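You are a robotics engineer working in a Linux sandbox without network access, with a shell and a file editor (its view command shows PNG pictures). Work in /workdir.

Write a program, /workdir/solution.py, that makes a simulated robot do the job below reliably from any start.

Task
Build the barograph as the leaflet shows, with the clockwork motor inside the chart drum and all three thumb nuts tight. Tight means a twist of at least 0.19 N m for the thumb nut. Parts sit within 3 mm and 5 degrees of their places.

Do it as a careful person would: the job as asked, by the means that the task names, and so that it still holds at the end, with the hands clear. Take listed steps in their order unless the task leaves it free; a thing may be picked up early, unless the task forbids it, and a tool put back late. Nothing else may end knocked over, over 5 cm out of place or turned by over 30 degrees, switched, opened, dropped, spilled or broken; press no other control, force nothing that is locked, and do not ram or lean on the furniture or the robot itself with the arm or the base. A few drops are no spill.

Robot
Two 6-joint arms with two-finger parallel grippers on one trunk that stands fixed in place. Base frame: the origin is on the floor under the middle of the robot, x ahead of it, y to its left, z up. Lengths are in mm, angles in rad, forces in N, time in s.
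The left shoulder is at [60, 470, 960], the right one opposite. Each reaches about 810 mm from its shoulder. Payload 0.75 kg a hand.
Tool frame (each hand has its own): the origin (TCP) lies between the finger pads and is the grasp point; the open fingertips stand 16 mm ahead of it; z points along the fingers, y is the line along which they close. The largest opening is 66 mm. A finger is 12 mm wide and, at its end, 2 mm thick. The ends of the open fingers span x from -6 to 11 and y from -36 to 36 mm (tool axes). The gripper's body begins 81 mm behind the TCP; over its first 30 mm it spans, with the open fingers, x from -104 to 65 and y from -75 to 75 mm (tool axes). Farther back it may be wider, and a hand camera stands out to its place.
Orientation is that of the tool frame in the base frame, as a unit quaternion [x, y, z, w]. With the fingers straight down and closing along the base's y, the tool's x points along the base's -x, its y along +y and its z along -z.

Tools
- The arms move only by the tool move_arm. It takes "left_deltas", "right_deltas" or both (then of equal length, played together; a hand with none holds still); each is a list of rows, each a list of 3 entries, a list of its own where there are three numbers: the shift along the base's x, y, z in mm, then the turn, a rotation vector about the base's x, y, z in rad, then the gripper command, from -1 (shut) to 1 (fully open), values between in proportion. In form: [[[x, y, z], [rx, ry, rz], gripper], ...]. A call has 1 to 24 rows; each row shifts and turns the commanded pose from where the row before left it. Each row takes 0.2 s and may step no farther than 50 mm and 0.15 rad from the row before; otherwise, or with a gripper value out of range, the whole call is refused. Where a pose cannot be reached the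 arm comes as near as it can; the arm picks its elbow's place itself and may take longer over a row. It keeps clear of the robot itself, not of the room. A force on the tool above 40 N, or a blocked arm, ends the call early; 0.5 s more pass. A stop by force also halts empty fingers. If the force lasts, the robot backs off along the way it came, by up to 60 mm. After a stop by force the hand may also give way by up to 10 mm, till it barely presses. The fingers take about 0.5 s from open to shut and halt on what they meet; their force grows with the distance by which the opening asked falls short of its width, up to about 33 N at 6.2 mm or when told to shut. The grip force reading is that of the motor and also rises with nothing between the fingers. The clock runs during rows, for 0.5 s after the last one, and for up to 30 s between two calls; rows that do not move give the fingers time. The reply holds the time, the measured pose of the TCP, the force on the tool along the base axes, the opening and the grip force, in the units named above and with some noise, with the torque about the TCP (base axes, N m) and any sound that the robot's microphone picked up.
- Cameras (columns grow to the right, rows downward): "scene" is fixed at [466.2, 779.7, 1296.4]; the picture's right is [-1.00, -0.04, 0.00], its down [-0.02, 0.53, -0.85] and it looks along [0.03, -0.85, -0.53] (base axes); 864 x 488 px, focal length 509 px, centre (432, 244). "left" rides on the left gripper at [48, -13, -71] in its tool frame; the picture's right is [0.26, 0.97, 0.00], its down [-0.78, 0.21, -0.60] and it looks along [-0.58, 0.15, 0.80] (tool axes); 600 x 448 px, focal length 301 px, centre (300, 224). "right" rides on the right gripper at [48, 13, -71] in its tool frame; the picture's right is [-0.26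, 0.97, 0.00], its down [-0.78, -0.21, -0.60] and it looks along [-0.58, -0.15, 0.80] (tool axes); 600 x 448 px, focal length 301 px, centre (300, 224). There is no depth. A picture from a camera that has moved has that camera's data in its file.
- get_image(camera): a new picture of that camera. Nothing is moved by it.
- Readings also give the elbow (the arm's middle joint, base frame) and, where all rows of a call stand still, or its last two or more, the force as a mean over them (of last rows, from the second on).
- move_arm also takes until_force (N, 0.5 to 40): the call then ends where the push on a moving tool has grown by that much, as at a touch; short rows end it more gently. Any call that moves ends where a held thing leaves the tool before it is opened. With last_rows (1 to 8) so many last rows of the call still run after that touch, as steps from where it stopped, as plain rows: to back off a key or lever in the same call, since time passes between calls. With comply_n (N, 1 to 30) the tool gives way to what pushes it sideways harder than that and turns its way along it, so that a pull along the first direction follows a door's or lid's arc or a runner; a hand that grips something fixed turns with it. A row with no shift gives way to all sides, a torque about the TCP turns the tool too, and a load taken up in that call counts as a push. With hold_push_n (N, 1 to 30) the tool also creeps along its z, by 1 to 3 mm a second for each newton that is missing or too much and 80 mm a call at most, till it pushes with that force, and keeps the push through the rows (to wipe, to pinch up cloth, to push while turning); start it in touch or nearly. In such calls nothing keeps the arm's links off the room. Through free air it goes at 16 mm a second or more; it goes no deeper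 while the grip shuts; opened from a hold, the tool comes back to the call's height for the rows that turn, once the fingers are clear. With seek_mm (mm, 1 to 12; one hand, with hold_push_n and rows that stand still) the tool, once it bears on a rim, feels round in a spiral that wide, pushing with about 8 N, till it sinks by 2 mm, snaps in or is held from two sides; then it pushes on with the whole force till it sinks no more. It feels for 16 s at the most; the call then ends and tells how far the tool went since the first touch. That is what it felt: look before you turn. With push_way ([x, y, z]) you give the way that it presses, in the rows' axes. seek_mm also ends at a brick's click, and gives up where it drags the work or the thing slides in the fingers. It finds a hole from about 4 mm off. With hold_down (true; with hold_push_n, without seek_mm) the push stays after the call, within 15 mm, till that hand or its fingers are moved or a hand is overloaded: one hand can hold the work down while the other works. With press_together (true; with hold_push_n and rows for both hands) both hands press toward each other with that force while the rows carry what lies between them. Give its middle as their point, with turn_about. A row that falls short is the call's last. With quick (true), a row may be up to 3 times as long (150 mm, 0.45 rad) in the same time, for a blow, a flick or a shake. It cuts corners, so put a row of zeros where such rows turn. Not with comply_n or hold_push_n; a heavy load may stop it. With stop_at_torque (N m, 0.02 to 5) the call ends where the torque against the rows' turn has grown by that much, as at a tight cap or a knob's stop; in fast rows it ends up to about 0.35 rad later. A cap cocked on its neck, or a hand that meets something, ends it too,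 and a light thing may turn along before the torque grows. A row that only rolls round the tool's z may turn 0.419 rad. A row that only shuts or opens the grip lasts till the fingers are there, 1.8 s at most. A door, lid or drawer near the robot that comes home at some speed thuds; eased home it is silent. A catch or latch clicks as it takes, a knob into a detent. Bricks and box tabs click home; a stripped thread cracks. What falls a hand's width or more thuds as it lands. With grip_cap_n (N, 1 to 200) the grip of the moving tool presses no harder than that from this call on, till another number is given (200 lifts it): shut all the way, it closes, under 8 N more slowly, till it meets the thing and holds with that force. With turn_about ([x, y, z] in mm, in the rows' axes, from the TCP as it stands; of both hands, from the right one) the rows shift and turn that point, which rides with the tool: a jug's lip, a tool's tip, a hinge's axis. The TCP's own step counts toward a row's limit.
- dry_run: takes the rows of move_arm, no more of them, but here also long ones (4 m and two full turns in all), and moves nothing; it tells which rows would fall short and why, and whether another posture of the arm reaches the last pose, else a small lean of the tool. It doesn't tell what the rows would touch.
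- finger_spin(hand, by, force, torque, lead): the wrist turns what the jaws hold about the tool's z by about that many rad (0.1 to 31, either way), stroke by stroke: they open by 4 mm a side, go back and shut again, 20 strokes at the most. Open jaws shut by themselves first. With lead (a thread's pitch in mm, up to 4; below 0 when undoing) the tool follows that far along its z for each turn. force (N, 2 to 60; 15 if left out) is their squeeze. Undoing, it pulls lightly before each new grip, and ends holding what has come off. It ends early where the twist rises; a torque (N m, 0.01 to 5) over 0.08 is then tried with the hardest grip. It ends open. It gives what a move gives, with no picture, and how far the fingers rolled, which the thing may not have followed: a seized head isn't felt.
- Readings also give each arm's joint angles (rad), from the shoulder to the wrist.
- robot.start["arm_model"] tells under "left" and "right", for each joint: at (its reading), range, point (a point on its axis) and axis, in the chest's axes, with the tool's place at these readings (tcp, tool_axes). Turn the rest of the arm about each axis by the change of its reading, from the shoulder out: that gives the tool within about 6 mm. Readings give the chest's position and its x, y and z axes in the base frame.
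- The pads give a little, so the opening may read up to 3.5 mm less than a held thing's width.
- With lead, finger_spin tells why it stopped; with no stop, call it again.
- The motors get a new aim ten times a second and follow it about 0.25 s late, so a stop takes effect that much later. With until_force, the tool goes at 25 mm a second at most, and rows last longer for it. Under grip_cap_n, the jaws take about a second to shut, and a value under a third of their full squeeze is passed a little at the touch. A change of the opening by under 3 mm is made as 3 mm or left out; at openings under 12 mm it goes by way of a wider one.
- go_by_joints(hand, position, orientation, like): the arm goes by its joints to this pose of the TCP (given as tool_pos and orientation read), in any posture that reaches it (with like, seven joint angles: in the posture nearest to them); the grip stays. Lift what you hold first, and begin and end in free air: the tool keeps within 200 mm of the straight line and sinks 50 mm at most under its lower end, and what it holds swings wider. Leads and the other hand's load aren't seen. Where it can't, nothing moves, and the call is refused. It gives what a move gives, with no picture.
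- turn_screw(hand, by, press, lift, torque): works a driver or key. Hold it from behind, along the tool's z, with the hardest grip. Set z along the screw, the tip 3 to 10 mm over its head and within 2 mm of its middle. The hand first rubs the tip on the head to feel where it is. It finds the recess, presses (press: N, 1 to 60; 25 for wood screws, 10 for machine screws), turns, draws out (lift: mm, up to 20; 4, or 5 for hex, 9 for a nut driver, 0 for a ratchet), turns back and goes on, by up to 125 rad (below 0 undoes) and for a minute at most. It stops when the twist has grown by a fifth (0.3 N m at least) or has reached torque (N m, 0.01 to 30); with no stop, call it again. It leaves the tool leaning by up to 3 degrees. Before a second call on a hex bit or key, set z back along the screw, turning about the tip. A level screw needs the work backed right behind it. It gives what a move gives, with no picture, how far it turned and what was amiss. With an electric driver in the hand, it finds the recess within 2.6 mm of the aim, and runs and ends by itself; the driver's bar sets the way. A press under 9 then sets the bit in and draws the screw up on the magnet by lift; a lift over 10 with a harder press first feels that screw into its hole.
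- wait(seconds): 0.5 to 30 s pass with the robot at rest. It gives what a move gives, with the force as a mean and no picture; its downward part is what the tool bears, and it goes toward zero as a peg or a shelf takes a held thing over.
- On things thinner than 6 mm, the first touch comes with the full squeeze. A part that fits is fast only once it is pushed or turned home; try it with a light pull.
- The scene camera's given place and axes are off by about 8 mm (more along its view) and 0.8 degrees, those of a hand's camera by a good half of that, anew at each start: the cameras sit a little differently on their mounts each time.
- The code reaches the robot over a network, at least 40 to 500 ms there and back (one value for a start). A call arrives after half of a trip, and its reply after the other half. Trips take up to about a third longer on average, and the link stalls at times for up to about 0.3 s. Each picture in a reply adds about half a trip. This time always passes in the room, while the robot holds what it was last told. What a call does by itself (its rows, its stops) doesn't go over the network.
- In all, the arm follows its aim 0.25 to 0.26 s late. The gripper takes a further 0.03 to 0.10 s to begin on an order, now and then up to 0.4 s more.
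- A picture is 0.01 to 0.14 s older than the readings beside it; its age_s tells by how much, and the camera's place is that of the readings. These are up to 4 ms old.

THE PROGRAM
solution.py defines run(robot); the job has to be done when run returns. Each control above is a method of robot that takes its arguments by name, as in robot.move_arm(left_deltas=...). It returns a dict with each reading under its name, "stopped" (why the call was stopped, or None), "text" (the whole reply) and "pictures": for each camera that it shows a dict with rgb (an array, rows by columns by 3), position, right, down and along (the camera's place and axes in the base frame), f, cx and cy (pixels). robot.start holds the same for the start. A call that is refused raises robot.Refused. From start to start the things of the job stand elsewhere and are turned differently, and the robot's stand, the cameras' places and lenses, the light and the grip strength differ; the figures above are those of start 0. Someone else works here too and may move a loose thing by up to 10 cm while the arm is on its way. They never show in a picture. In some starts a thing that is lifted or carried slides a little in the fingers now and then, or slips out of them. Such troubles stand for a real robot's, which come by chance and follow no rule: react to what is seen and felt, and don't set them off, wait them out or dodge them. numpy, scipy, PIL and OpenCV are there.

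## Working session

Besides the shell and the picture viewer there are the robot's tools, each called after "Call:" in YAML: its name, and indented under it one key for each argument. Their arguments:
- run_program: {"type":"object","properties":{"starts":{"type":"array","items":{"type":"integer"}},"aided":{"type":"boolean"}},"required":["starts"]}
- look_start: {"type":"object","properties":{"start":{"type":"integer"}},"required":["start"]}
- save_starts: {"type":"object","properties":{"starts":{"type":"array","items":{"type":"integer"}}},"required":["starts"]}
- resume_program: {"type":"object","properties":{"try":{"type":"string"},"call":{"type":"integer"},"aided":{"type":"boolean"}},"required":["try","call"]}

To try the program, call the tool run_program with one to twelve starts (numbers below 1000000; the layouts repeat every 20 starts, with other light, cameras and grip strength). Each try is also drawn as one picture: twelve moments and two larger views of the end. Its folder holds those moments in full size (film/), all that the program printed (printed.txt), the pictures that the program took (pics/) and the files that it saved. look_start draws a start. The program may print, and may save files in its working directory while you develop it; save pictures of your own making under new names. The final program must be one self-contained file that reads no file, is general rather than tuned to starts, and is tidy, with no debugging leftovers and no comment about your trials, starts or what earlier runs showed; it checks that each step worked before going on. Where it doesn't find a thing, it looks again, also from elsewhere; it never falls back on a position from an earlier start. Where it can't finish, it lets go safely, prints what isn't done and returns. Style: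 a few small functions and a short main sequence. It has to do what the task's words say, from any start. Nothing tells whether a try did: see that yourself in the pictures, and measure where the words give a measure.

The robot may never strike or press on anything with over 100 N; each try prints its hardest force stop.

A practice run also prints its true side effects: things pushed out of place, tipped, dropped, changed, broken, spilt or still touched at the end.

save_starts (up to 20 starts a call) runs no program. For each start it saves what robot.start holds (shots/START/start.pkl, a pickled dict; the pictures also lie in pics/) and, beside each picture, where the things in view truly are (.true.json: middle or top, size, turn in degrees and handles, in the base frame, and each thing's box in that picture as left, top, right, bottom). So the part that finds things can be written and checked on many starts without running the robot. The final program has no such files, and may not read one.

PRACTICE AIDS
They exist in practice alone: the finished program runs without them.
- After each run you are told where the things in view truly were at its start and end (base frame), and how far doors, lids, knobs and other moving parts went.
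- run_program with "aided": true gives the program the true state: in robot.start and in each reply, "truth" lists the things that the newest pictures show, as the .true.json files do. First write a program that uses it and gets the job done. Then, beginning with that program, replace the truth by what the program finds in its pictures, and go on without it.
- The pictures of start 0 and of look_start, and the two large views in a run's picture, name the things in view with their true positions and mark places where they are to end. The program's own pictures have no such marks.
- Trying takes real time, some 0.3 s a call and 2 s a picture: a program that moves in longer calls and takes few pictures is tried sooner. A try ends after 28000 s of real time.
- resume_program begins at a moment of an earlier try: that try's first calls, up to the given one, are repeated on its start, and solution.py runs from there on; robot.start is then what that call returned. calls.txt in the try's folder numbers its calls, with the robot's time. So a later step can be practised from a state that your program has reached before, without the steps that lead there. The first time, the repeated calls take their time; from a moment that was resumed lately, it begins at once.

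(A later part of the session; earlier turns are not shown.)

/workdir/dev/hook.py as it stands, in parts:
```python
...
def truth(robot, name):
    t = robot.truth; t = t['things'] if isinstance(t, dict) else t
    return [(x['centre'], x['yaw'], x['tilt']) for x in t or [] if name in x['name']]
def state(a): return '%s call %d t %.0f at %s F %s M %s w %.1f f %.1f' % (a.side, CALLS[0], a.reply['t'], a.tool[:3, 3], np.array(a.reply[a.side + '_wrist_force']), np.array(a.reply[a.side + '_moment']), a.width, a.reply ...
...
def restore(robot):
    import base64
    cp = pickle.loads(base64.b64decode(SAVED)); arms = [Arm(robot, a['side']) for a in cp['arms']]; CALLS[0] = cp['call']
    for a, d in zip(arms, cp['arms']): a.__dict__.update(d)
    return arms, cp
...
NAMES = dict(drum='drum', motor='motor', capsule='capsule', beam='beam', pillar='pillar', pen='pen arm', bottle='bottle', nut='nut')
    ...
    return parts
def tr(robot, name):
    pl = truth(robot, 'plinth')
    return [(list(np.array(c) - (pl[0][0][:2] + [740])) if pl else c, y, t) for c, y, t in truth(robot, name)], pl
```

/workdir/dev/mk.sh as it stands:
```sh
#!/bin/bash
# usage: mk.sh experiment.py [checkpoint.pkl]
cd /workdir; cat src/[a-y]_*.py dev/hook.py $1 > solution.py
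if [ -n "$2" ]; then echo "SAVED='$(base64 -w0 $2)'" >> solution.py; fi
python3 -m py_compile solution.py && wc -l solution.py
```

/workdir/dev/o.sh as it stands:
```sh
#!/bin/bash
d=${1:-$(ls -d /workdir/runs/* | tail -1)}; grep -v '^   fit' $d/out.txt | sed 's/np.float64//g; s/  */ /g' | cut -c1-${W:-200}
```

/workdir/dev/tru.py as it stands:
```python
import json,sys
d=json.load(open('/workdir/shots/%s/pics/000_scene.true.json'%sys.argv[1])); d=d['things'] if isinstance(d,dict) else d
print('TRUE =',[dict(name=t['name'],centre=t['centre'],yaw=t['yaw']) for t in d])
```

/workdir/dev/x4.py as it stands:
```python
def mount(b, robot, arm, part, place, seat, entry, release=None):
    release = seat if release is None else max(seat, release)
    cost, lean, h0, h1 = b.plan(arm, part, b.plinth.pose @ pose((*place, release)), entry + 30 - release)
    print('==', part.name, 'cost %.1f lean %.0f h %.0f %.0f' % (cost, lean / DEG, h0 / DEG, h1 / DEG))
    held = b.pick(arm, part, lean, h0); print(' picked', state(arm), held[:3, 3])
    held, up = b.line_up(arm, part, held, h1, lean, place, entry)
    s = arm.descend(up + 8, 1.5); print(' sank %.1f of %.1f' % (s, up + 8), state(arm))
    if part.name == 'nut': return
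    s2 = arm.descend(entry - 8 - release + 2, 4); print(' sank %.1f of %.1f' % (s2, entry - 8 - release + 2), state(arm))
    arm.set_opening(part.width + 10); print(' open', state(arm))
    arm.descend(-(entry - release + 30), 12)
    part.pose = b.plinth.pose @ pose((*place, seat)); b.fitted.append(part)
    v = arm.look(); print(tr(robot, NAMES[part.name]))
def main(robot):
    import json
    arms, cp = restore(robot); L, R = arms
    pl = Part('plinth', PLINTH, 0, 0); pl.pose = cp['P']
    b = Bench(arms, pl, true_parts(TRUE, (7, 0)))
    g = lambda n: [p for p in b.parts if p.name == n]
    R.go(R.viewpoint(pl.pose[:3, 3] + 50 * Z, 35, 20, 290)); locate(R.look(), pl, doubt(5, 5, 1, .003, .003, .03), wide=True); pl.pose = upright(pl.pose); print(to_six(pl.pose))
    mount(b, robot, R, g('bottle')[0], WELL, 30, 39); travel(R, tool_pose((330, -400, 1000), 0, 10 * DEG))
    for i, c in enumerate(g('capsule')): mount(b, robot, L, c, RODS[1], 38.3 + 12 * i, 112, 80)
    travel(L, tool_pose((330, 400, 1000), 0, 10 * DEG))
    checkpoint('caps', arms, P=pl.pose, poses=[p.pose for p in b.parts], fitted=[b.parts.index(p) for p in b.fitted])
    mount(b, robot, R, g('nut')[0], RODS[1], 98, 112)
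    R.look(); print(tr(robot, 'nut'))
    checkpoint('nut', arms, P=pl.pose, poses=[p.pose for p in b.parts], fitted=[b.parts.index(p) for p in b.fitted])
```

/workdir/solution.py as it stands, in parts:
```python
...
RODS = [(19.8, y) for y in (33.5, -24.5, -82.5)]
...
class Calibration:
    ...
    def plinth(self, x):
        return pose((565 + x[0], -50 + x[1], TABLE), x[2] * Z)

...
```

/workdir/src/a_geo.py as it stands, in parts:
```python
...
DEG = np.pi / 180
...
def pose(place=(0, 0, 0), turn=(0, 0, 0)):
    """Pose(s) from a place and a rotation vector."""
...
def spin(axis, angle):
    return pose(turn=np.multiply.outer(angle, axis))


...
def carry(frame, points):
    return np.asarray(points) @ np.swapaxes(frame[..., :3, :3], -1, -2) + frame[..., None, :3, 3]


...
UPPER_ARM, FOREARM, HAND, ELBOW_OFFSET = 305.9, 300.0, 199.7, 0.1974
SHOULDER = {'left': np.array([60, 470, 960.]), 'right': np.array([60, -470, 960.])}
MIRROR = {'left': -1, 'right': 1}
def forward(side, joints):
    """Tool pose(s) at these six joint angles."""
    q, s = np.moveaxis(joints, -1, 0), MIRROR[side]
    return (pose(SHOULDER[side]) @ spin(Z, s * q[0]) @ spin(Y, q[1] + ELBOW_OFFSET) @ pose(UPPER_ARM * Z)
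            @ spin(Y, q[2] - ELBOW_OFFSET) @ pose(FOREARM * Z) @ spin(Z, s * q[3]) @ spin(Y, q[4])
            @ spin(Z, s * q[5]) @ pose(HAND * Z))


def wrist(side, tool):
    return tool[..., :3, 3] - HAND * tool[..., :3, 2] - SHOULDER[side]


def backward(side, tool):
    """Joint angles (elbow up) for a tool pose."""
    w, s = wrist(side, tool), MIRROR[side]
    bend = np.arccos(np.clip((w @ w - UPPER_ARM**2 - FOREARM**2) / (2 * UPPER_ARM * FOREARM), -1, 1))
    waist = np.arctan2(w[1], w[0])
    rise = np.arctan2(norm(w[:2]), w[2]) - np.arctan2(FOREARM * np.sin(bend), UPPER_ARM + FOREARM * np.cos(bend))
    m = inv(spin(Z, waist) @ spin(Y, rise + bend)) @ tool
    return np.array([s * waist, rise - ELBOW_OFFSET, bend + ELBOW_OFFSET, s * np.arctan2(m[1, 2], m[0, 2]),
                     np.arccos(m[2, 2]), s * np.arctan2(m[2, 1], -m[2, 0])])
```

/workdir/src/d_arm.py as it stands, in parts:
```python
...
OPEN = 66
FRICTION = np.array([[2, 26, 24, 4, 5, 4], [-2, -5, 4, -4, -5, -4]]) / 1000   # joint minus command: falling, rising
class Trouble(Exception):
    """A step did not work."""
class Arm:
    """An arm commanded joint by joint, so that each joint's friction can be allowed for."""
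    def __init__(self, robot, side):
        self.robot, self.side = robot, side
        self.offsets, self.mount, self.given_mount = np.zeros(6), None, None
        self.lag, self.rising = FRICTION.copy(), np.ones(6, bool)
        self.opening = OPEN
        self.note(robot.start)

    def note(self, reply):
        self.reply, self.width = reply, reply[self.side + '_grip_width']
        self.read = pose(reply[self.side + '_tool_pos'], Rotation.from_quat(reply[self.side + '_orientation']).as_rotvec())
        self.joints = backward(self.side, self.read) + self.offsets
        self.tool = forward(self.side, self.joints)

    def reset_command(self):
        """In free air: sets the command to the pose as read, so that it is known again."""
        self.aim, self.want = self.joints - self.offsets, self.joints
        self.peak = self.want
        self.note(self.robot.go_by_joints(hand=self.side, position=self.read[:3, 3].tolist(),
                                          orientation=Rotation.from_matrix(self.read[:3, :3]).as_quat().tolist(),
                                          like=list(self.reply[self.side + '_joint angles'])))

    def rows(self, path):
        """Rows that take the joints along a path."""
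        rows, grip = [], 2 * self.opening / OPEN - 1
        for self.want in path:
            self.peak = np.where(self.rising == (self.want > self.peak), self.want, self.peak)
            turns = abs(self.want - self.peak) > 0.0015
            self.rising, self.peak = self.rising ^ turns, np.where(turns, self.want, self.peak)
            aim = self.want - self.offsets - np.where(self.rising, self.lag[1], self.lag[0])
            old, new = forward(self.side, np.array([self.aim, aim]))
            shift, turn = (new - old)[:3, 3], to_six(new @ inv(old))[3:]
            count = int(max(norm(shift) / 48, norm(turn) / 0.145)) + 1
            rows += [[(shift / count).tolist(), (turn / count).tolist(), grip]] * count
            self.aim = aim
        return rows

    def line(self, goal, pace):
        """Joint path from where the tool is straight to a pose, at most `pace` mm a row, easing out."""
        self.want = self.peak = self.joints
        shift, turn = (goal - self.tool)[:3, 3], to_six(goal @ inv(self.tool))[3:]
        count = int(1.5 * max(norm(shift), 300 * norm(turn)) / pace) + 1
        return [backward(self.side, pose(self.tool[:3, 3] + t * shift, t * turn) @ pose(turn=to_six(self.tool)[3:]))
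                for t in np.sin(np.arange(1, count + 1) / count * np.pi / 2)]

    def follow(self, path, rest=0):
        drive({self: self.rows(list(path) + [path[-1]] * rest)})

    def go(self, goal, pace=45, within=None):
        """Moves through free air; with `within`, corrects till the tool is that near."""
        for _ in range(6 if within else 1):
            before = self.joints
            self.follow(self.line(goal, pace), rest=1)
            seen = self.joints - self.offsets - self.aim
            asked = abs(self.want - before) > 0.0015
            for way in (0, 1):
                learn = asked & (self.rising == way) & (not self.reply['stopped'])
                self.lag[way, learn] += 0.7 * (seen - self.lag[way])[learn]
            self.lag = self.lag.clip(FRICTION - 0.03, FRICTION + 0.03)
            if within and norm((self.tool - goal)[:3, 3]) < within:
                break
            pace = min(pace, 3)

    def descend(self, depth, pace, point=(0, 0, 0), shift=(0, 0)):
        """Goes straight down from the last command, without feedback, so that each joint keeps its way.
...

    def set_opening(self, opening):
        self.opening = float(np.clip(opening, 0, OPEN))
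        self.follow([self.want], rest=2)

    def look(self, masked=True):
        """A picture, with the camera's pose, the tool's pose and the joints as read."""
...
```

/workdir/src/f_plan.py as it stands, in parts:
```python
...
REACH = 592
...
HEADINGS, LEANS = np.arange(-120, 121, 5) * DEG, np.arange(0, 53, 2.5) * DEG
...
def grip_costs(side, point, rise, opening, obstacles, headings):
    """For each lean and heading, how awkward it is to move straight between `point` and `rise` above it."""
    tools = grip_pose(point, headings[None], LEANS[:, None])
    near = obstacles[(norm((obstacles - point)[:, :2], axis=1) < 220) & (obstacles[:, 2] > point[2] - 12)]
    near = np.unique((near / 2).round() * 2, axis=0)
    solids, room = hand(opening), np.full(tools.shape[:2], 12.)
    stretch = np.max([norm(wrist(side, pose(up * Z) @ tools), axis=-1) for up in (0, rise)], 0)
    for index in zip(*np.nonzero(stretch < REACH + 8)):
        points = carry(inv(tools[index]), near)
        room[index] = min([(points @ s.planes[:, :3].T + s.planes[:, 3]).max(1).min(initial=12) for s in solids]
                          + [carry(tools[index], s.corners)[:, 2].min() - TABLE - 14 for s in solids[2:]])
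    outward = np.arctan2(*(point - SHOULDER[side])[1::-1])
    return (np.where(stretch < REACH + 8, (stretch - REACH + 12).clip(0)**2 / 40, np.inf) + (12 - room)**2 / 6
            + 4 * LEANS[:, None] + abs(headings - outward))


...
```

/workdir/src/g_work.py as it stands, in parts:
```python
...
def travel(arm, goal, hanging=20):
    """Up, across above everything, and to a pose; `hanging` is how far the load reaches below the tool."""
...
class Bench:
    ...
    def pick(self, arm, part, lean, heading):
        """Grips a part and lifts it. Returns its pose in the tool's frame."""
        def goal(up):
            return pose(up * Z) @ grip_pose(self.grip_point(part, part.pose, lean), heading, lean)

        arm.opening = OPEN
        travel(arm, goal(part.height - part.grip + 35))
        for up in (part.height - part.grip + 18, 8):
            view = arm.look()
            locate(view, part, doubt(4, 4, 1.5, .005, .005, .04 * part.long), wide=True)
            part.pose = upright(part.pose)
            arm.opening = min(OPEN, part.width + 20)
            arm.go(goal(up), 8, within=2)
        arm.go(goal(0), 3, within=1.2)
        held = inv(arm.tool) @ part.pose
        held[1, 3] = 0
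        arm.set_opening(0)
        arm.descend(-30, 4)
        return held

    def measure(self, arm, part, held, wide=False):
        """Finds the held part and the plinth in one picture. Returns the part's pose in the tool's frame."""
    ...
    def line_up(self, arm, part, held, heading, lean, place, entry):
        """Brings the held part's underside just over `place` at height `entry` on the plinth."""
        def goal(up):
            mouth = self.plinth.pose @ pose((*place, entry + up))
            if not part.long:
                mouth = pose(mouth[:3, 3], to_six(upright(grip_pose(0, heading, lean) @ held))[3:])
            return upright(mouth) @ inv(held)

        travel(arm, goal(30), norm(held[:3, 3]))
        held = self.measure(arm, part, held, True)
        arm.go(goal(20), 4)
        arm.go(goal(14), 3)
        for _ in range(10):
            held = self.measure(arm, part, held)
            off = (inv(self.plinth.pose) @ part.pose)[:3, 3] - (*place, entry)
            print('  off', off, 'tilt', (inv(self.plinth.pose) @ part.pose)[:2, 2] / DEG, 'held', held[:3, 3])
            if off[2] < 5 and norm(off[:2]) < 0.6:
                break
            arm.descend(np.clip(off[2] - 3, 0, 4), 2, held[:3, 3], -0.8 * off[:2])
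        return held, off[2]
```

```bash
cd /workdir; python3 - <<'E'
import re
p='/workdir/src/d_arm.py'; s=open(p).read()
s=re.sub(r"FRICTION = .*\n","LAG = np.array([[2, 44, 13, 2, 5, 2], [-2, 4, -1, -2, -3, -2]]) / 1000   # joint minus command: falling, rising\n",s)
s=s.replace("        self.lag, self.rising = FRICTION.copy(), np.ones(6, bool)\n        self.opening = OPEN\n","        self.opening, self.rising = OPEN, np.ones(6, bool)\n")
s=s.replace("""            aim = self.want - self.offsets - np.where(self.rising, self.lag[1], self.lag[0])
""","""            lag = np.where(self.rising, LAG[1], LAG[0])
            lag[1] *= norm(wrist(self.side, forward(self.side, self.want))[:2]) / 490
            aim = self.want - self.offsets - lag
""")
a=s.index("    def go(self"); b=s.index("    def set_opening")
s=s[:a]+'''    def go(self, goal, pace=45):
        """Moves through free air to within a few millimetres of a pose."""
        for _ in range(2):
            self.follow(self.line(goal, pace), rest=1)
            if norm((self.tool - goal)[:3, 3]) < 20:
                return
            print('   missed', self.tool[:3, 3], goal[:3, 3])
            self.reset_command()
        raise Trouble(f'the {self.side} arm does not get to {goal[:3, 3].round()}')

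    def shift(self, by, pace=3):
        """Shifts the last command, so that joints that keep their way follow closely. Returns the shift made."""
        tool, before, count = forward(self.side, self.want), self.tool, int(norm(by) / pace) + 1
        self.follow([backward(self.side, pose(np.multiply(by, k + 1) / count) @ tool) for k in range(count)], rest=1)
        return (self.tool - before)[:3, 3]

'''+s[b:]
open(p,'w').write(s)
p='/workdir/src/a_geo.py'; s=open(p).read()
a=s.index("def backward")
s=s[:a]+'''def backward(side, tool):
    """Joint angles (elbow up) for tool pose(s)."""
    w, s = wrist(side, tool), MIRROR[side]
    bend = np.arccos(np.clip(((w * w).sum(-1) - UPPER_ARM**2 - FOREARM**2) / (2 * UPPER_ARM * FOREARM), -1, 1))
    waist = np.arctan2(w[..., 1], w[..., 0])
    rise = (np.arctan2(norm(w[..., :2], axis=-1), w[..., 2])
            - np.arctan2(FOREARM * np.sin(bend), UPPER_ARM + FOREARM * np.cos(bend)))
    m = np.moveaxis(inv(spin(Z, waist) @ spin(Y, rise + bend)) @ tool, (-2, -1), (0, 1))
    return np.stack([s * waist, rise - ELBOW_OFFSET, bend + ELBOW_OFFSET, s * np.arctan2(m[1, 2], m[0, 2]),
                     np.arccos(m[2, 2].clip(-1, 1)), s * np.arctan2(m[2, 1], -m[2, 0])], -1)
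'''
open(p,'w').write(s)
p='/workdir/src/f_plan.py'; s=open(p).read()
s=s.replace("""    outward = np.arctan2(*(point - SHOULDER[side])[1::-1])
    return (np.where(stretch < REACH + 8, (stretch - REACH + 12).clip(0)**2 / 40, np.inf) + (12 - room)**2 / 6
            + 4 * LEANS[:, None] + abs(headings - outward))
""","""    _, _, _, roll, pitch, twist = np.moveaxis(abs(backward(side, tools)), -1, 0)
    return (np.where(stretch < REACH + 8, (stretch - REACH + 12).clip(0)**2 / 40, np.inf) + (12 - room)**2 / 6
            + 4 * LEANS[:, None] + twist + 100 * (0.5 - pitch).clip(0) + 100 * (roll - 1.7).clip(0))
""")
open(p,'w').write(s)
p='/workdir/src/g_work.py'; s=open(p).read()
s=s.replace("""            arm.go(goal(up), 8, within=2)
        arm.go(goal(0), 3, within=1.2)
""","""            arm.shift((goal(up) - arm.tool)[:3, 3], 6)
        for up in (3, 0):
            arm.shift((goal(up) - arm.tool)[:3, 3])
        print('  grip error', (arm.tool - goal(0))[:3, 3])
""").replace("arm.descend(-30, 4)","print('  lift', arm.shift(12 * Z), arm.shift(20 * Z))")
a=s.index("        travel(arm, goal(30), norm")
s=s[:a]+'''        outward = (goal(0)[:3, 3] - SHOULDER[arm.side]) * [1, 1, 0]
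        slant = Z + (0.15 * outward + 0.25 * np.cross(Z, outward)) / norm(outward)
        travel(arm, pose(38 * slant) @ goal(2), norm(held[:3, 3]))
        held = self.measure(arm, part, held, True)
        arm.go(pose(26 * slant) @ goal(2), 4)
        for up in (15, 8, 3.5, 0, None):
            held = self.measure(arm, part, held)
            off = part.pose[:3, 3] - carry(self.plinth.pose, [(*place, entry + 2)])[0]
            print('  off', off, 'err', off - off[2] * slant, 'tilt', (inv(self.plinth.pose) @ part.pose)[:2, 2] / DEG, 'held', held[:3, 3])
            if up is not None:
                arm.shift(up * slant - off, 2)
        return held, off[2] + 2
'''
open(p,'w').write(s)
p='/workdir/dev/x4.py'; s=open(p).read()
s=s.replace("s = arm.descend(up + 8, 1.5); print(' sank %.1f of %.1f' % (s, up + 8), state(arm))","s = arm.shift(-(up + 8) * Z, 1.5); print(' sank %s of %.1f' % (s, up + 8), state(arm))")
s=s.replace("s2 = arm.descend(entry - 8 - release + 2, 4); print(' sank %.1f of","s2 = arm.shift(-(entry - 8 - release + 2) * Z, 4); print(' sank %s of")
s=s.replace("arm.descend(-(entry - release + 30), 12)","arm.shift((entry - release + 30) * Z, 12)")
s=s.replace("print(tr(robot, NAMES[part.name]))","print(tr(robot, NAMES[part.name], place))").replace("tr(robot, 'nut')","tr(robot, 'nut', RODS[1])")
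s=s.replace("    held = b.pick(arm, part, lean, h0); print(' picked', state(arm), held[:3, 3])\n","    held = b.pick(arm, part, lean, h0); print(' picked', state(arm), held[:3, 3])\n    assert arm.width > 5\n")
open(p,'w').write(s)
p='/workdir/dev/hook.py'; s=open(p).read()
a=s.index("def tr(robot")
s=s[:a]+'''def tr(robot, name, place):
    pl = truth(robot, 'plinth')
    if not pl: return truth(robot, name)
    F = inv(pose((*pl[0][0][:2], 740), (pl[0][1] + 90) * DEG * Z))
    o = [(carry(F, [c])[0] - (*place, 0), y, t) for c, y, t in truth(robot, name)]
    return ' '.join('%s yaw %s tilt %s;' % (c.round(1), y, t) for c, y, t in o if norm(c[:2]) < 110), pl[0][:2]
'''
s=s.replace("    for a, d in zip(arms, cp['arms']): a.__dict__.update(d)","    for a, d in zip(arms, cp['arms']): a.__dict__.update(d); a.note(robot.start) if a.side + '_tool_pos' in robot.start else 0")
s=s.replace("arms = [Arm(robot, a['side']) for a in cp['arms']]","arms = [Arm(robot, a['side']) for a in cp['arms']]")
open(p,'w').write(s)
E
dev/mk.sh dev/x4.py runs/010_start1/cp_pulled.pkl; python3 dev/tru.py 1 >> solution.py
```

```text
749 solution.py
```

Call:
resume_program:
  try: "010_start1"
  call: 127
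  aided: true

```text
start 1: the program ran to its end; ended at 575 s after 225 calls; force stops 0; side effects: bg nut0 is still touched; picture: runs/015_start1/film.png
truly, at the start (base frame, mm): aneroid capsule middle [476.0, 276.0, 754.0], turned -94.0 degrees; aneroid capsule middle [482.0, 346.0, 754.0], turned -94.0 degrees; aneroid capsule middle [551.0, 270.0, 754.0], turned -94.0 degrees; aneroid capsule middle [556.0, 340.0, 754.0], turned -94.0 degrees; aneroid capsule middle [562.0, 410.0, 754.0], turned -94.0 degrees; brass pillar middle [665.0, -284.0, 794.0], turned -99.0 degrees; brass pillar middle [655.0, -344.0, 794.0], turned -99.0 degrees; cross beam middle [516.0, -326.0, 760.0], turned -99.0 degrees; clockwork motor middle [656.0, 262.0, 772.0], turned -94.0 degrees; chart drum middle [664.0, 372.0, 796.0], turned -94.0 degrees; pen arm middle [580.0, -352.0, 770.0], turned -99.0 degrees; ink bottle middle [441.0, -384.0, 771.0], turned -99.0 degrees; thumb nut middle [462.0, -251.0, 755.0], turned -99.0 degrees; thumb nut middle [453.0, -310.0, 755.0], turned -99.0 degrees; thumb nut middle [487.0, 419.0, 755.0], turned -94.0 degrees; barograph plinth middle [592.0, 0.0, 812.0], turned -90.0 degrees
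truly, at the end (base frame, mm): aneroid capsule middle [514.0, -25.0, 784.0], turned 153.0 degrees; aneroid capsule middle [514.0, -25.0, 796.0], turned 153.0 degrees; aneroid capsule middle [515.0, -25.0, 808.0], turned -105.0 degrees; aneroid capsule middle [515.0, -25.0, 820.0], turned -104.0 degrees; aneroid capsule middle [515.0, -25.0, 832.0], turned -120.0 degrees; brass pillar middle [662.0, -285.0, 794.0], turned -99.0 degrees; brass pillar middle [653.0, -345.0, 794.0], turned -99.0 degrees; cross beam middle [514.0, -328.0, 760.0], turned -99.0 degrees; clockwork motor middle [656.0, 263.0, 772.0], turned -94.0 degrees; chart drum middle [664.0, 372.0, 796.0], turned -94.0 degrees; pen arm middle [578.0, -353.0, 770.0], turned -99.0 degrees; ink bottle middle [541.0, -128.0, 793.0], turned 12.0 degrees; thumb nut middle [515.0, -25.0, 851.0], turned -35.0 degrees; thumb nut middle [451.0, -313.0, 755.0], turned -99.0 degrees; thumb nut middle [487.0, 419.0, 755.0], turned -94.0 degrees; barograph plinth middle [494.0, 0.0, 812.0], turned -89.0 degrees
```

```bash
cd /workdir; dev/o.sh
```

```text
[502.08 -0.14 740.13 0. 0. 0.01]
== bottle cost 4.0 lean 12 h -20 90
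 grip error [ 0.49 -0.22 -0.18]
 lift [-1.22 -1.2 10.1 ] [-0.27 -0.69 19.2 ]
 picked right call 140 t 236 at [ 447.96 -385.88 808.83] F [-1.8 -1.1 -5.6] M [ 0.03 -0.17 0.04] w 22.5 f 24.6 [ 8.23 0. 31.19]
 off [ 0.13 7.19 24.03] err [0.64 0.2 0. ] tilt [-0.46 0.55] held [ 8.06 -0.22 31.84]
 off [ 0.14 5.53 19.62] err [ 0.56 -0.17 0. ] tilt [-0.56 0.64] held [ 7.95 -0.32 31.91]
 off [-0.43 0.91 7.17] err [-0.28 -1.17 0. ] tilt [-0.59 0.88] held [ 8.02 -0.43 31.83]
 off [-0.59 0.1 -0.31] err [-0.59 0.19 0. ] tilt [-0.2 0.66] held [ 7.93 -0.4 31.86]
 off [-0.96 -0.25 -0.24] err [-0.96 -0.17 0. ] tilt [0.02 0.62] held [ 7.9 -0.37 31.87]
 sank [ 1.11 -0.21 -0.93] of 9.8 right call 156 t 260 at [ 549.31 -125.6 810.21] F [ 0.8 -2.5 10. ] M [-0.17 0.3 0.06] w 22.5 f 24.8
 sank [ 0.31 -0.22 -0.07] of 3.0 right call 157 t 261 at [ 549.62 -125.81 810.13] F [-0.3 -2.3 14. ] M [-0.23 0.36 0.07] w 22.5 f 25.7
 open right call 158 t 264 at [ 549.01 -125.91 809.87] F [-5.6 -4. -0.6] M [ 0.15 -0.19 -0.02] w 34.4 f 0.1
('[-0.5 -1.3 53. ] yaw 12.0 tilt 0;', ([494.0, 0.0, 812.0], -89.0))
== capsule cost 8.8 lean 40 h 40 -75
 grip error [1.31 0.2 0.19]
 lift [-1.07 -0.02 10.28] [ 0.38 -0.08 19.23]
 picked left call 175 t 294 at [481.78 274.09 796.53] F [ 6.2 -4.2 -6. ] M [-0.21 -0.06 -0.22] w 49.4 f 25.0 [11.3 0. 18.24]
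 off [ 8.38 1.51 23.73] err [1.62 0.05 0. ] tilt [ 0.41 -0.03] held [10.25 0.56 18.97]
 off [ 3.8 0.88 15.74] err [-0.69 -0.09 0. ] tilt [0.43 0.2 ] held [10.31 0.5 18.84]
 off [ 2.4 -1.04 6.28] err [ 0.61 -1.43 0. ] tilt [0.36 0.13] held [10.01 0.7 19.18]
 off [-0.34 -0.29 5.7 ] err [-1.96 -0.64 0. ] tilt [ 0.1 -0.64] held [ 9.77 0.19 19.2 ]
 off [-0.52 0.39 -0.76] err [-0.3 0.44 0. ] tilt [ 0.03 -0.84] held [ 9.85 0.18 19.05]
 sank [ 0.57 -0.56 -9.58] of 9.2 left call 191 t 319 at [520.99 -20.67 863.32] F [-0.6 -0.4 2.5] M [ 0.12 0.15 -0.1 ] w 49.4 f 25.4
 sank [ 0.3 -0.08 -24.18] of 26.0 left call 192 t 321 at [521.29 -20.75 839.14] F [ 2.8 -1.7 3.6] M [ 0.14 0.16 -0.14] w 49.4 f 24.5
 open left call 193 t 323 at [520.59 -21.83 839.91] F [ 5.1 -4.3 0.3] M [ 0.14 0.1 -0.08] w 62.4 f 0.0
('[ 0.8 -0.9 44. ] yaw 153.0 tilt 0;', ([494.0, 0.0, 812.0], -89.0))
== capsule cost 9.0 lean 38 h 35 -75
 grip error [ 0.38 -0.32 0.09]
 lift [-2.6 1.08 10.19] [-0.03 -0.18 19.23]
 picked left call 208 t 349 at [485.23 344.57 796.49] F [ 6.6 -3.3 -6.7] M [-0.21 -0.04 -0.19] w 50.2 f 24.6 [10.01 0. 19.05]
 off [ 7.55 2.68 21.03] err [1.56 1.38 0. ] tilt [-0.1 -0.59] held [ 9.4 0.59 20.07]
 off [ 4.25 -0.92 16.59] err [-0.47 -1.94 0. ] tilt [-0.32 -0.65] held [ 9.52 0.45 19.86]
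 off [2.65 0.36 6.83] err [ 0.71 -0.07 0. ] tilt [-0.13 -0.52] held [ 9.42 0.58 20.01]
 off [1.55 0.51 3.25] err [0.62 0.3 0. ] tilt [-0.17 -0.61] held [ 9.45 0.52 19.96]
 off [-0.55 -0.02 0.49] err [-0.69 -0.05 0. ] tilt [-0.29 -1.61] held [ 9.07 0.27 20. ]
 sank [ 0.95 -1.02 -7.23] of 10.5 left call 224 t 373 at [520.64 -20.14 867.2 ] F [ 3.9 -3.4 4. ] M [ 0.21 0.13 -0.12] w 50.2 f 25.0
 sank [ -0.02 1.05 -25.91] of 26.0 left call 225 t 375 at [520.62 -19.09 841.29] F [ 5.3 -4.1 2.9] M [ 0.16 0.12 -0.16] w 49.8 f 24.1
 open left call 226 t 377 at [519.93 -19.98 842.25] F [ 5.8 -5.7 0.6] M [ 0.17 0.12 -0.06] w 61.5 f 0.1
('[ 0.8 -0.9 44. ] yaw 153.0 tilt 0; [ 0.8 -0.9 56. ] yaw 153.0 tilt 0;', ([494.0, 0.0, 812.0], -89.0))
== capsule cost 9.1 lean 38 h -65 -75
 grip error [ 1.95 -1.2 1.07]
 lift [-3.36 0.12 8.84] [ 1.39 -0.59 21.54]
 picked left call 240 t 401 at [558.17 272.9 799.3 ] F [ 7.3 -2.7 -5.7] M [ 0.07 -0.2 0.19] w 51.0 f 25.5 [11.99 0. 18.77]
 off [ 7.72 2.4 24.64] err [0.69 0.88 0. ] tilt [ 0.4 -0.23] held [11.16 0.33 20.12]
 off [ 4.22 -0.57 15.09] err [-0.08 -1.5 0. ] tilt [ 0.4 -0.04] held [11.01 0.44 20.34]
 off [3.11 0.43 8.8 ] err [ 0.6 -0.11 0. ] tilt [ 0.16 -0.04] held [11.06 0.39 20.28]
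 off [0.06 0.75 2.68] err [-0.71 0.58 0. ] tilt [ 0.34 -0.3 ] held [11.09 0.37 20.23]
 off [-0.18 0.5 -0.74] err [0.03 0.55 0. ] tilt [ 0.33 -0.23] held [11.13 0.34 20.16]
 sank [ 0.46 -0.72 -7.75] of 9.3 left call 255 t 422 at [521.2 -21.29 866.8 ] F [ 4.9 -4.3 3. ] M [ 0.16 0.12 -0.08] w 51.0 f 24.8
 sank [ 0.08 -0.13 -23.87] of 26.0 left call 256 t 424 at [521.28 -21.42 842.93] F [ 3.9 -3.3 3.2] M [ 0.15 0.14 -0.12] w 51.0 f 25.7
 open left call 257 t 426 at [520.4 -21.31 842.68] F [-6.6 3.7 -1.1] M [-0.05 -0.26 0.13] w 61.9 f 0.0
('[-0.2 -0.8 44. ] yaw 153.0 tilt 0; [-0.2 -0.8 56. ] yaw 153.0 tilt 0; [ 0.8 -0.9 68. ] yaw -105.0 tilt 0;', ([494.0, 0.0, 812.0], -89.0))
== capsule cost 9.0 lean 40 h -65 -75
 grip error [0.24 0.35 0.63]
 lift [-2.07 -0.64 10.78] [-0.5 0.63 19.98]
 picked left call 271 t 449 at [561.84 345.71 798.39] F [ 9.9 -1.3 -5.3] M [ 0.14 -0.13 0.21] w 50.8 f 25.0 [10.56 0. 19.43]
 off [ 8.33 3.2 23.97] err [1.51 1.71 0. ] tilt [ 0.29 -0.29] held [ 9.73 0.48 20.46]
 off [ 3.88 0.98 15.92] err [-0.66 -0.01 0. ] tilt [ 0.34 -0.29] held [ 9.69 0.43 20.46]
 off [2.2 1.29 3.82] err [1.12 1.05 0. ] tilt [ 0.55 -0.38] held [ 9.63 0.59 20.66]
 off [ 0.24 -0.54 2.9 ] err [-0.59 -0.72 0. ] tilt [ 0.42 -0.46] held [ 9.58 0.56 20.73]
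 off [-0.66 -0.79 2.07] err [-1.25 -0.92 0. ] tilt [ 0.26 -0.45] held [ 9.55 0.57 20.78]
 sank [ 1.14 -0.1 -9.33] of 12.1 left call 286 t 471 at [520.39 -19.67 867.59] F [0.6 0.1 2.8] M [ 0.15 0.16 -0.12] w 50.8 f 24.6
 sank [ 0.29 -0.08 -25.55] of 26.0 left call 287 t 473 at [520.68 -19.74 842.04] F [0.9 0.5 3.1] M [ 0.16 0.16 -0.14] w 50.8 f 25.1
 open left call 288 t 475 at [520.48 -19.33 839.3 ] F [-0.6 0.6 1.6] M [-0.02 -0.02 0.03] w 61.9 f 0.0
('[-0.2 -0.8 44. ] yaw 153.0 tilt 0; [-0.2 -0.8 56. ] yaw 153.0 tilt 0; [ 0.8 -0.9 68. ] yaw -105.0 tilt 0; [ 0.8 -0.9 80. ] yaw -104.0 tilt 0;', ([494.0, 0.0, 812.0], -89.0))
== capsule cost 8.9 lean 40 h -50 -75
 grip error [ 0.18 -0.49 0.62]
 lift [-1.79 -0.79 9.55] [-0.22 -0.4 19.85]
 picked left call 302 t 499 at [565.81 412. 796.63] F [ 8.6 -0.5 -5.2] M [ 0.15 -0.09 0.17] w 49.4 f 24.6 [11.02 0. 19.02]
 off [ 6.23 3.88 25.15] err [-0.93 2.32 0. ] tilt [-0.01 -1.21] held [ 9.97 0.22 20.12]
 off [ 3.55 0.86 14.68] err [-0.63 -0.05 0. ] tilt [ 0.13 -1.95] held [10.1 0.1 19.98]
 off [ 2.27 -0.65 8.27] err [-0.09 -1.16 0. ] tilt [ 0.16 -1.83] held [10.11 0.06 19.86]
 off [ 0.74 -0.01 4.83] err [-0.64 -0.31 0. ] tilt [-0.03 -1.72] held [10.11 0.14 19.92]
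 off [-0.39 0.18 -2.54] err [0.33 0.33 0. ] tilt [-0.11 -2.04] held [10.17 0.17 19.76]
 sank [ 0.67 -0.85 -5.13] of 7.5 left call 317 t 521 at [520.9 -20.21 866.56] F [ 0.4 -1.1 3.6] M [ 0.13 0.18 -0.11] w 49.4 f 24.8
 sank [ 0.22 -0.16 -18.29] of 19.7 left call 318 t 523 at [521.11 -20.37 848.27] F [ 3. -2.3 3.6] M [ 0.13 0.14 -0.12] w 49.4 f 24.8
 open left call 319 t 525 at [521.3 -20.15 847.4 ] F [ 7.9 -6.5 0.1] M [ 0.17 0.2 -0.15] w 62.4 f 0.0
('[-0.2 -0.8 44. ] yaw 153.0 tilt 0; [-0.2 -0.8 56. ] yaw 153.0 tilt 0; [ 0.8 -0.9 68. ] yaw -105.0 tilt 0; [ 0.8 -0.9 80. ] yaw -104.0 tilt 0; [ 0.8 -0.9 92. ] yaw -120.0 tilt 0;', ([494.0, 0.0, 812.
CHECKPOINT caps call 325
== nut cost 12.5 lean 22 h -10 55
 grip error [-0.07 -0.7 0.97]
 lift [-2.26 -1.88 7.85] [ 1.47 0.79 21.03]
 picked right call 336 t 554 at [ 466.91 -252.22 798.26] F [-0.4 -0.8 -7. ] M [ 0.13 -0.13 0.08] w 25.0 f 25.5 [ 7.45 0. 20.45]
 off [-3.33 7.62 24.05] err [-1.75 0.79 0. ] tilt [-0.03 0.63] held [ 7.4 0.16 20.43]
 off [-0.14 4.87 19.61] err [ 1.15 -0.7 0. ] tilt [-0.31 0.56] held [ 7.42 0.16 20.4 ]
 off [-1.06 2.14 5.65] err [-0.69 0.54 0. ] tilt [-0.14 0.77] held [ 7.39 0.13 20.45]
 off [-0.17 0.05 2.43] err [-0.01 -0.64 0. ] tilt [-0.07 0.82] held [ 7.35 0.1 20.51]
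 off [-0.38 -0.47 -2.44] err [-0.54 0.22 0. ] tilt [-0.23 0.83] held [ 7.34 0.13 20.5 ]
 sank [-0.51 0.3 -6.6 ] of 7.6 right call 351 t 575 at [521.35 -26.3 865.45] F [-2.7 -0.9 2.4] M [0. 0.06 0. ] w 25.2 f 24.5
('[ 0.8 -0.9 111. ] yaw -35.0 tilt 0;', ([494.0, 0.0, 812.0], -89.0))
CHECKPOINT nut call 352
real 410 s cpu 44 s calls 352 pics 64
```

```bash
cd /workdir; cp solution.py /tmp/sol_x4.py; cat > solution.py <<'E'
import cv2
def run(robot):
    for c in ('scene','right'): cv2.imwrite(c+'_a.png', robot.get_image(camera=c)['pictures'][c]['rgb'][...,::-1])
    z=[[0,0,0],[0,0,0],0.03]
    print(robot.move_arm(right_deltas=[z]*3)['text'])
    print(robot.move_arm(right_deltas=[z]*3)['text'])
    for c in ('scene','right'): cv2.imwrite(c+'_b.png', robot.get_image(camera=c)['pictures'][c]['rgb'][...,::-1])
E
```

```text
(no output)
```

Call:
resume_program:
  try: "015_start1"
  call: 157
  aided: true

```text
start 1: the program ran to its end; ended at 265 s after 6 calls; force stops 0; side effects: none; picture: runs/016_start1/film.png
truly, at the start (base frame, mm): aneroid capsule middle [476.0, 276.0, 754.0], turned -94.0 degrees; aneroid capsule middle [482.0, 346.0, 754.0], turned -94.0 degrees; aneroid capsule middle [551.0, 270.0, 754.0], turned -94.0 degrees; aneroid capsule middle [556.0, 340.0, 754.0], turned -94.0 degrees; aneroid capsule middle [562.0, 410.0, 754.0], turned -94.0 degrees; brass pillar middle [665.0, -284.0, 794.0], turned -99.0 degrees; brass pillar middle [655.0, -344.0, 794.0], turned -99.0 degrees; cross beam middle [516.0, -326.0, 760.0], turned -99.0 degrees; clockwork motor middle [656.0, 262.0, 772.0], turned -94.0 degrees; chart drum middle [664.0, 372.0, 796.0], turned -94.0 degrees; pen arm middle [580.0, -352.0,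 770.0], turned -99.0 degrees; ink bottle middle [441.0, -384.0, 771.0], turned -99.0 degrees; thumb nut middle [462.0, -251.0, 755.0], turned -99.0 degrees; thumb nut middle [453.0, -310.0, 755.0], turned -99.0 degrees; thumb nut middle [487.0, 419.0, 755.0], turned -94.0 degrees; barograph plinth middle [592.0, 0.0, 812.0], turned -90.0 degrees
truly, at the end (base frame, mm): aneroid capsule middle [476.0, 276.0, 754.0], turned -94.0 degrees; aneroid capsule middle [482.0, 346.0, 754.0], turned -94.0 degrees; aneroid capsule middle [551.0, 270.0, 754.0], turned -94.0 degrees; aneroid capsule middle [556.0, 340.0, 754.0], turned -94.0 degrees; aneroid capsule middle [562.0, 410.0, 754.0], turned -94.0 degrees; brass pillar middle [664.0, -285.0, 794.0], turned -99.0 degrees; brass pillar middle [654.0, -344.0, 794.0], turned -99.0 degrees; cross beam middle [515.0, -326.0, 760.0], turned -99.0 degrees; clockwork motor middle [656.0, 262.0, 772.0], turned -94.0 degrees; chart drum middle [664.0, 372.0, 796.0], turned -94.0 degrees; pen arm middle [579.0, -352.0, 770.0], turned -99.0 degrees; ink bottle middle [537.0, -132.0, 796.0], turned 11.0 degrees; thumb nut middle [462.0, -252.0, 755.0], turned -99.0 degrees; thumb nut middle [452.0, -311.0, 755.0], turned -99.0 degrees; thumb nut middle [487.0, 419.0, 755.0], turned -94.0 degrees; barograph plinth middle [494.0, 0.0, 812.0], turned -89.0 degrees
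t: 263.9
left_tool_pos: [317.2, 401.0, 1001.6]
left_orientation: [0.007, 0.998, -0.004, 0.069]
left_wrist_force: [6.1, -2.5, 0.6]
left_mean force: [6.48, -2.18, 0.81]
left_moment: [-0.1, -0.23, 0.0]
left_grip_width: 65.5
left_finger_force: 0.2
left_joint angles: [0.284, -0.374, 0.0, 2.152, -0.031, 1.229, 0.278]
left_elbow: [8.0, 484.9, 1261.0]
right_tool_pos: [542.0, -130.8, 810.8]
right_orientation: [0.712, -0.695, -0.084, -0.049]
right_wrist_force: [-4.8, -3.3, -0.7]
right_mean force: [-4.86, -3.19, -0.88]
right_moment: [0.12, -0.15, -0.03]
right_grip_width: 34.4
right_finger_force: 0.0
right_joint angles: [0.552, 1.0, 0.0, 0.789, 0.192, 1.302, -1.093]
right_elbow: [303.0, -320.8, 1071.9]
right joints allow a turn about the tool's z of: [4.014, -1.92]
chest position: [0.1, -0.1, 960.0]
chest axes: [[1.0, 0.0, 0.0], [0.0, 1.0, 0.0], [0.0, 0.0, 1.0]]
t: 265.1
left_tool_pos: [317.2, 401.0, 1001.6]
left_orientation: [0.007, 0.998, -0.004, 0.069]
left_wrist_force: [6.1, -1.7, 1.5]
left_mean force: [6.7, -2.28, 1.03]
left_moment: [-0.09, -0.24, -0.03]
left_grip_width: 65.5
left_finger_force: 0.0
left_joint angles: [0.284, -0.374, 0.0, 2.152, -0.031, 1.229, 0.278]
left_elbow: [8.0, 484.9, 1261.0]
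right_tool_pos: [542.0, -130.8, 810.8]
right_orientation: [0.712, -0.695, -0.084, -0.049]
right_wrist_force: [-6.1, -3.4, -0.5]
right_mean force: [-5.96, -3.71, -0.69]
right_moment: [0.15, -0.16, -0.03]
right_grip_width: 34.4
right_finger_force: 0.2
right_joint angles: [0.552, 1.0, 0.0, 0.789, 0.192, 1.302, -1.093]
right_elbow: [303.0, -320.8, 1071.9]
right joints allow a turn about the tool's z of: [4.014, -1.92]
chest position: [0.1, -0.1, 960.0]
chest axes: [[1.0, 0.0, 0.0], [0.0, 1.0, 0.0], [0.0, 0.0, 1.0]]
```

```bash
cd /workdir; cp /tmp/sol_x4.py solution.py; python3 - <<'E'
import cv2,numpy as np
d='/workdir/runs/016_start1/'
a=[cv2.resize(cv2.imread(d+'right_%s.png'%k)[::-1,::-1][150:400,170:450],None,fx=2.4,fy=2.4,interpolation=cv2.INTER_CUBIC) for k in 'ab']
b=[cv2.resize(cv2.imread(d+'scene_%s.png'%k)[60:260,300:524],None,fx=3,fy=3,interpolation=cv2.INTER_CUBIC) for k in 'a']
cv2.imwrite('/tmp/m.png',np.hstack(a+b))
E
```

```text
(no output)
```

View /tmp/m.png

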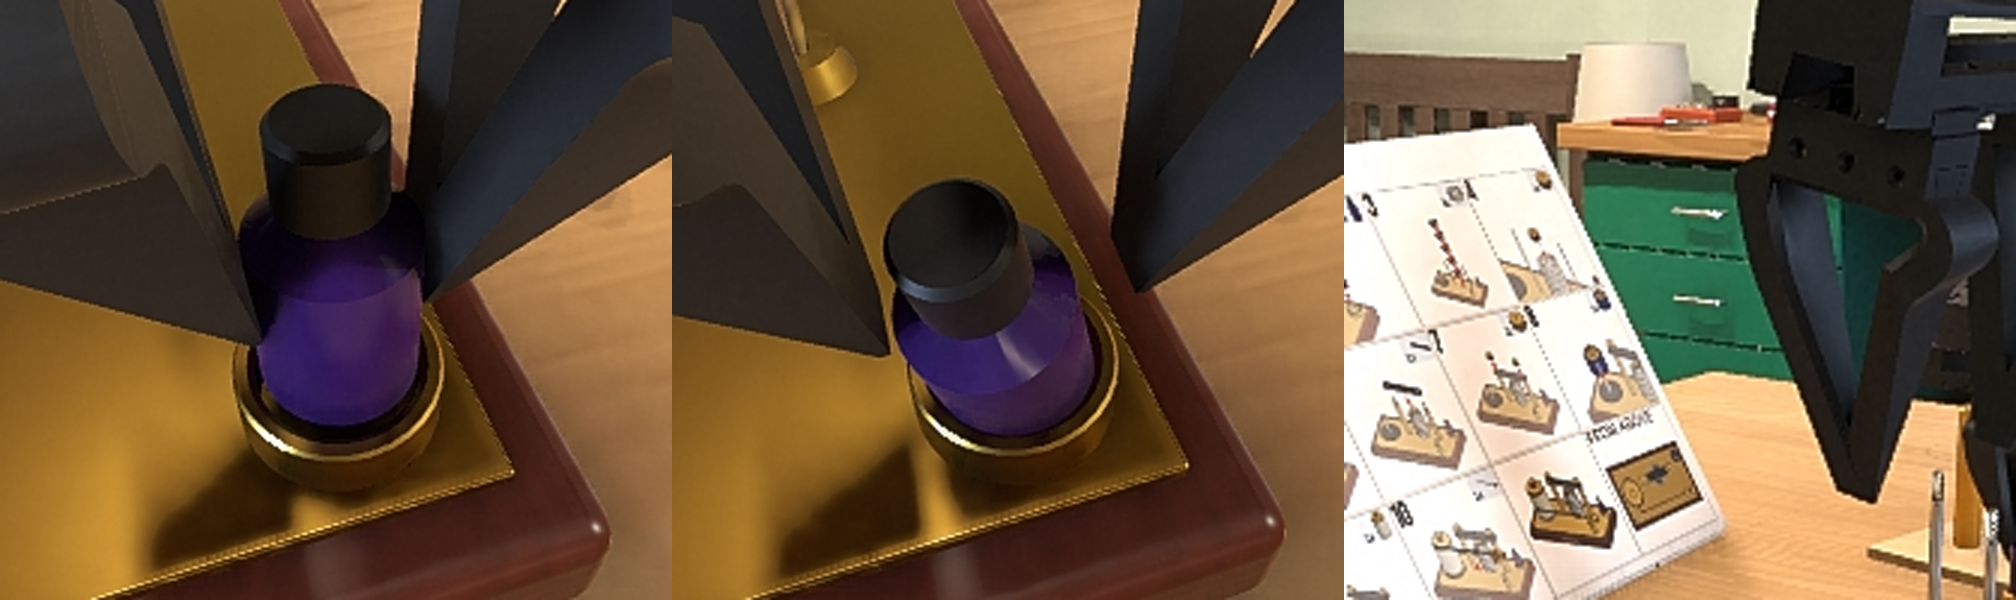

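```bash
cd /workdir; cat > dev/x6.py <<'E'
def main(robot):
    arms, cp = restore(robot); L, R = arms; a = R
    def show(t): a.look(); print(t, state(a), tr(robot, 'nut', RODS[1])[0], [x.get('foot_top_z') for x in robot.truth if 'nut' in x['name']][:1])
    held = np.array([7.34, 0, 20.5])
    print([x for x in robot.truth or [] if 'nut' in x['name']])
    for k in range(4): a.shift(-3 * Z, 1.5); show('down')
    print([x for x in robot.truth or [] if 'nut' in x['name']])
    def turn(by):
        T = forward('right', a.want); c = carry(T, [held])[0]; n = int(abs(by) / .08) + 1
        a.follow([backward('right', pose(c) @ spin(Z, by * (k + 1) / n) @ pose(-c) @ T) for k in range(n)], 1)
    turn(-30 * DEG); show('cw30'); turn(-20 * DEG); show('cw20')
    a.shift(12 * Z); show('pull'); a.shift(-9 * Z); show('back')
    a.set_opening(40); show('open')
    rep = robot.finger_spin(hand='right', by=6.28, force=15, lead=1.0); a.note(rep); print(rep['text'][-900:]); show('spin')
    rep = robot.finger_spin(hand='right', by=12, force=15, lead=1.0, torque=0.25); a.note(rep); print(rep['text'][-900:]); show('spin')
E
dev/mk.sh dev/x6.py runs/015_start1/cp_nut.pkl
```

```text
736 solution.py
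```

Call:
resume_program:
  try: "015_start1"
  call: 352
  aided: true

```text
start 1: the program ran to its end; ended at 638 s after 22 calls; force stops 0; side effects: bg nut0 is still touched; picture: runs/017_start1/film.png
truly, at the start (base frame, mm): aneroid capsule middle [476.0, 276.0, 754.0], turned -94.0 degrees; aneroid capsule middle [482.0, 346.0, 754.0], turned -94.0 degrees; aneroid capsule middle [551.0, 270.0, 754.0], turned -94.0 degrees; aneroid capsule middle [556.0, 340.0, 754.0], turned -94.0 degrees; aneroid capsule middle [562.0, 410.0, 754.0], turned -94.0 degrees; brass pillar middle [665.0, -284.0, 794.0], turned -99.0 degrees; brass pillar middle [655.0, -344.0, 794.0], turned -99.0 degrees; cross beam middle [516.0, -326.0, 760.0], turned -99.0 degrees; clockwork motor middle [656.0, 262.0, 772.0], turned -94.0 degrees; chart drum middle [664.0, 372.0, 796.0], turned -94.0 degrees; pen arm middle [580.0, -352.0, 770.0], turned -99.0 degrees; ink bottle middle [441.0, -384.0, 771.0], turned -99.0 degrees; thumb nut middle [462.0, -251.0, 755.0], turned -99.0 degrees; thumb nut middle [453.0, -310.0, 755.0], turned -99.0 degrees; thumb nut middle [487.0, 419.0, 755.0], turned -94.0 degrees; barograph plinth middle [592.0, 0.0, 812.0], turned -90.0 degrees
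truly, at the end (base frame, mm): aneroid capsule middle [512.0, -28.0, 784.0], turned 149.0 degrees; aneroid capsule middle [512.0, -28.0, 796.0], turned 149.0 degrees; aneroid capsule middle [512.0, -28.0, 808.0], turned -109.0 degrees; aneroid capsule middle [512.0, -28.0, 820.0], turned -108.0 degrees; aneroid capsule middle [512.0, -28.0, 832.0], turned -122.0 degrees; brass pillar middle [662.0, -285.0, 794.0], turned -99.0 degrees; brass pillar middle [653.0, -345.0, 794.0], turned -99.0 degrees; cross beam middle [514.0, -328.0, 760.0], turned -99.0 degrees; clockwork motor middle [656.0, 263.0, 772.0], turned -94.0 degrees; chart drum middle [664.0, 372.0, 796.0], turned -94.0 degrees; pen arm middle [578.0, -353.0, 770.0], turned -99.0 degrees; ink bottle middle [537.0, -132.0, 793.0], turned 12.0 degrees; thumb nut middle [512.0, -28.0, 850.0], turned -157.0 degrees; thumb nut middle [451.0, -313.0, 755.0], turned -99.0 degrees; thumb nut middle [487.0, 419.0, 755.0], turned -94.0 degrees; barograph plinth middle [492.0, -3.0, 812.0], turned -90.0 degrees
```

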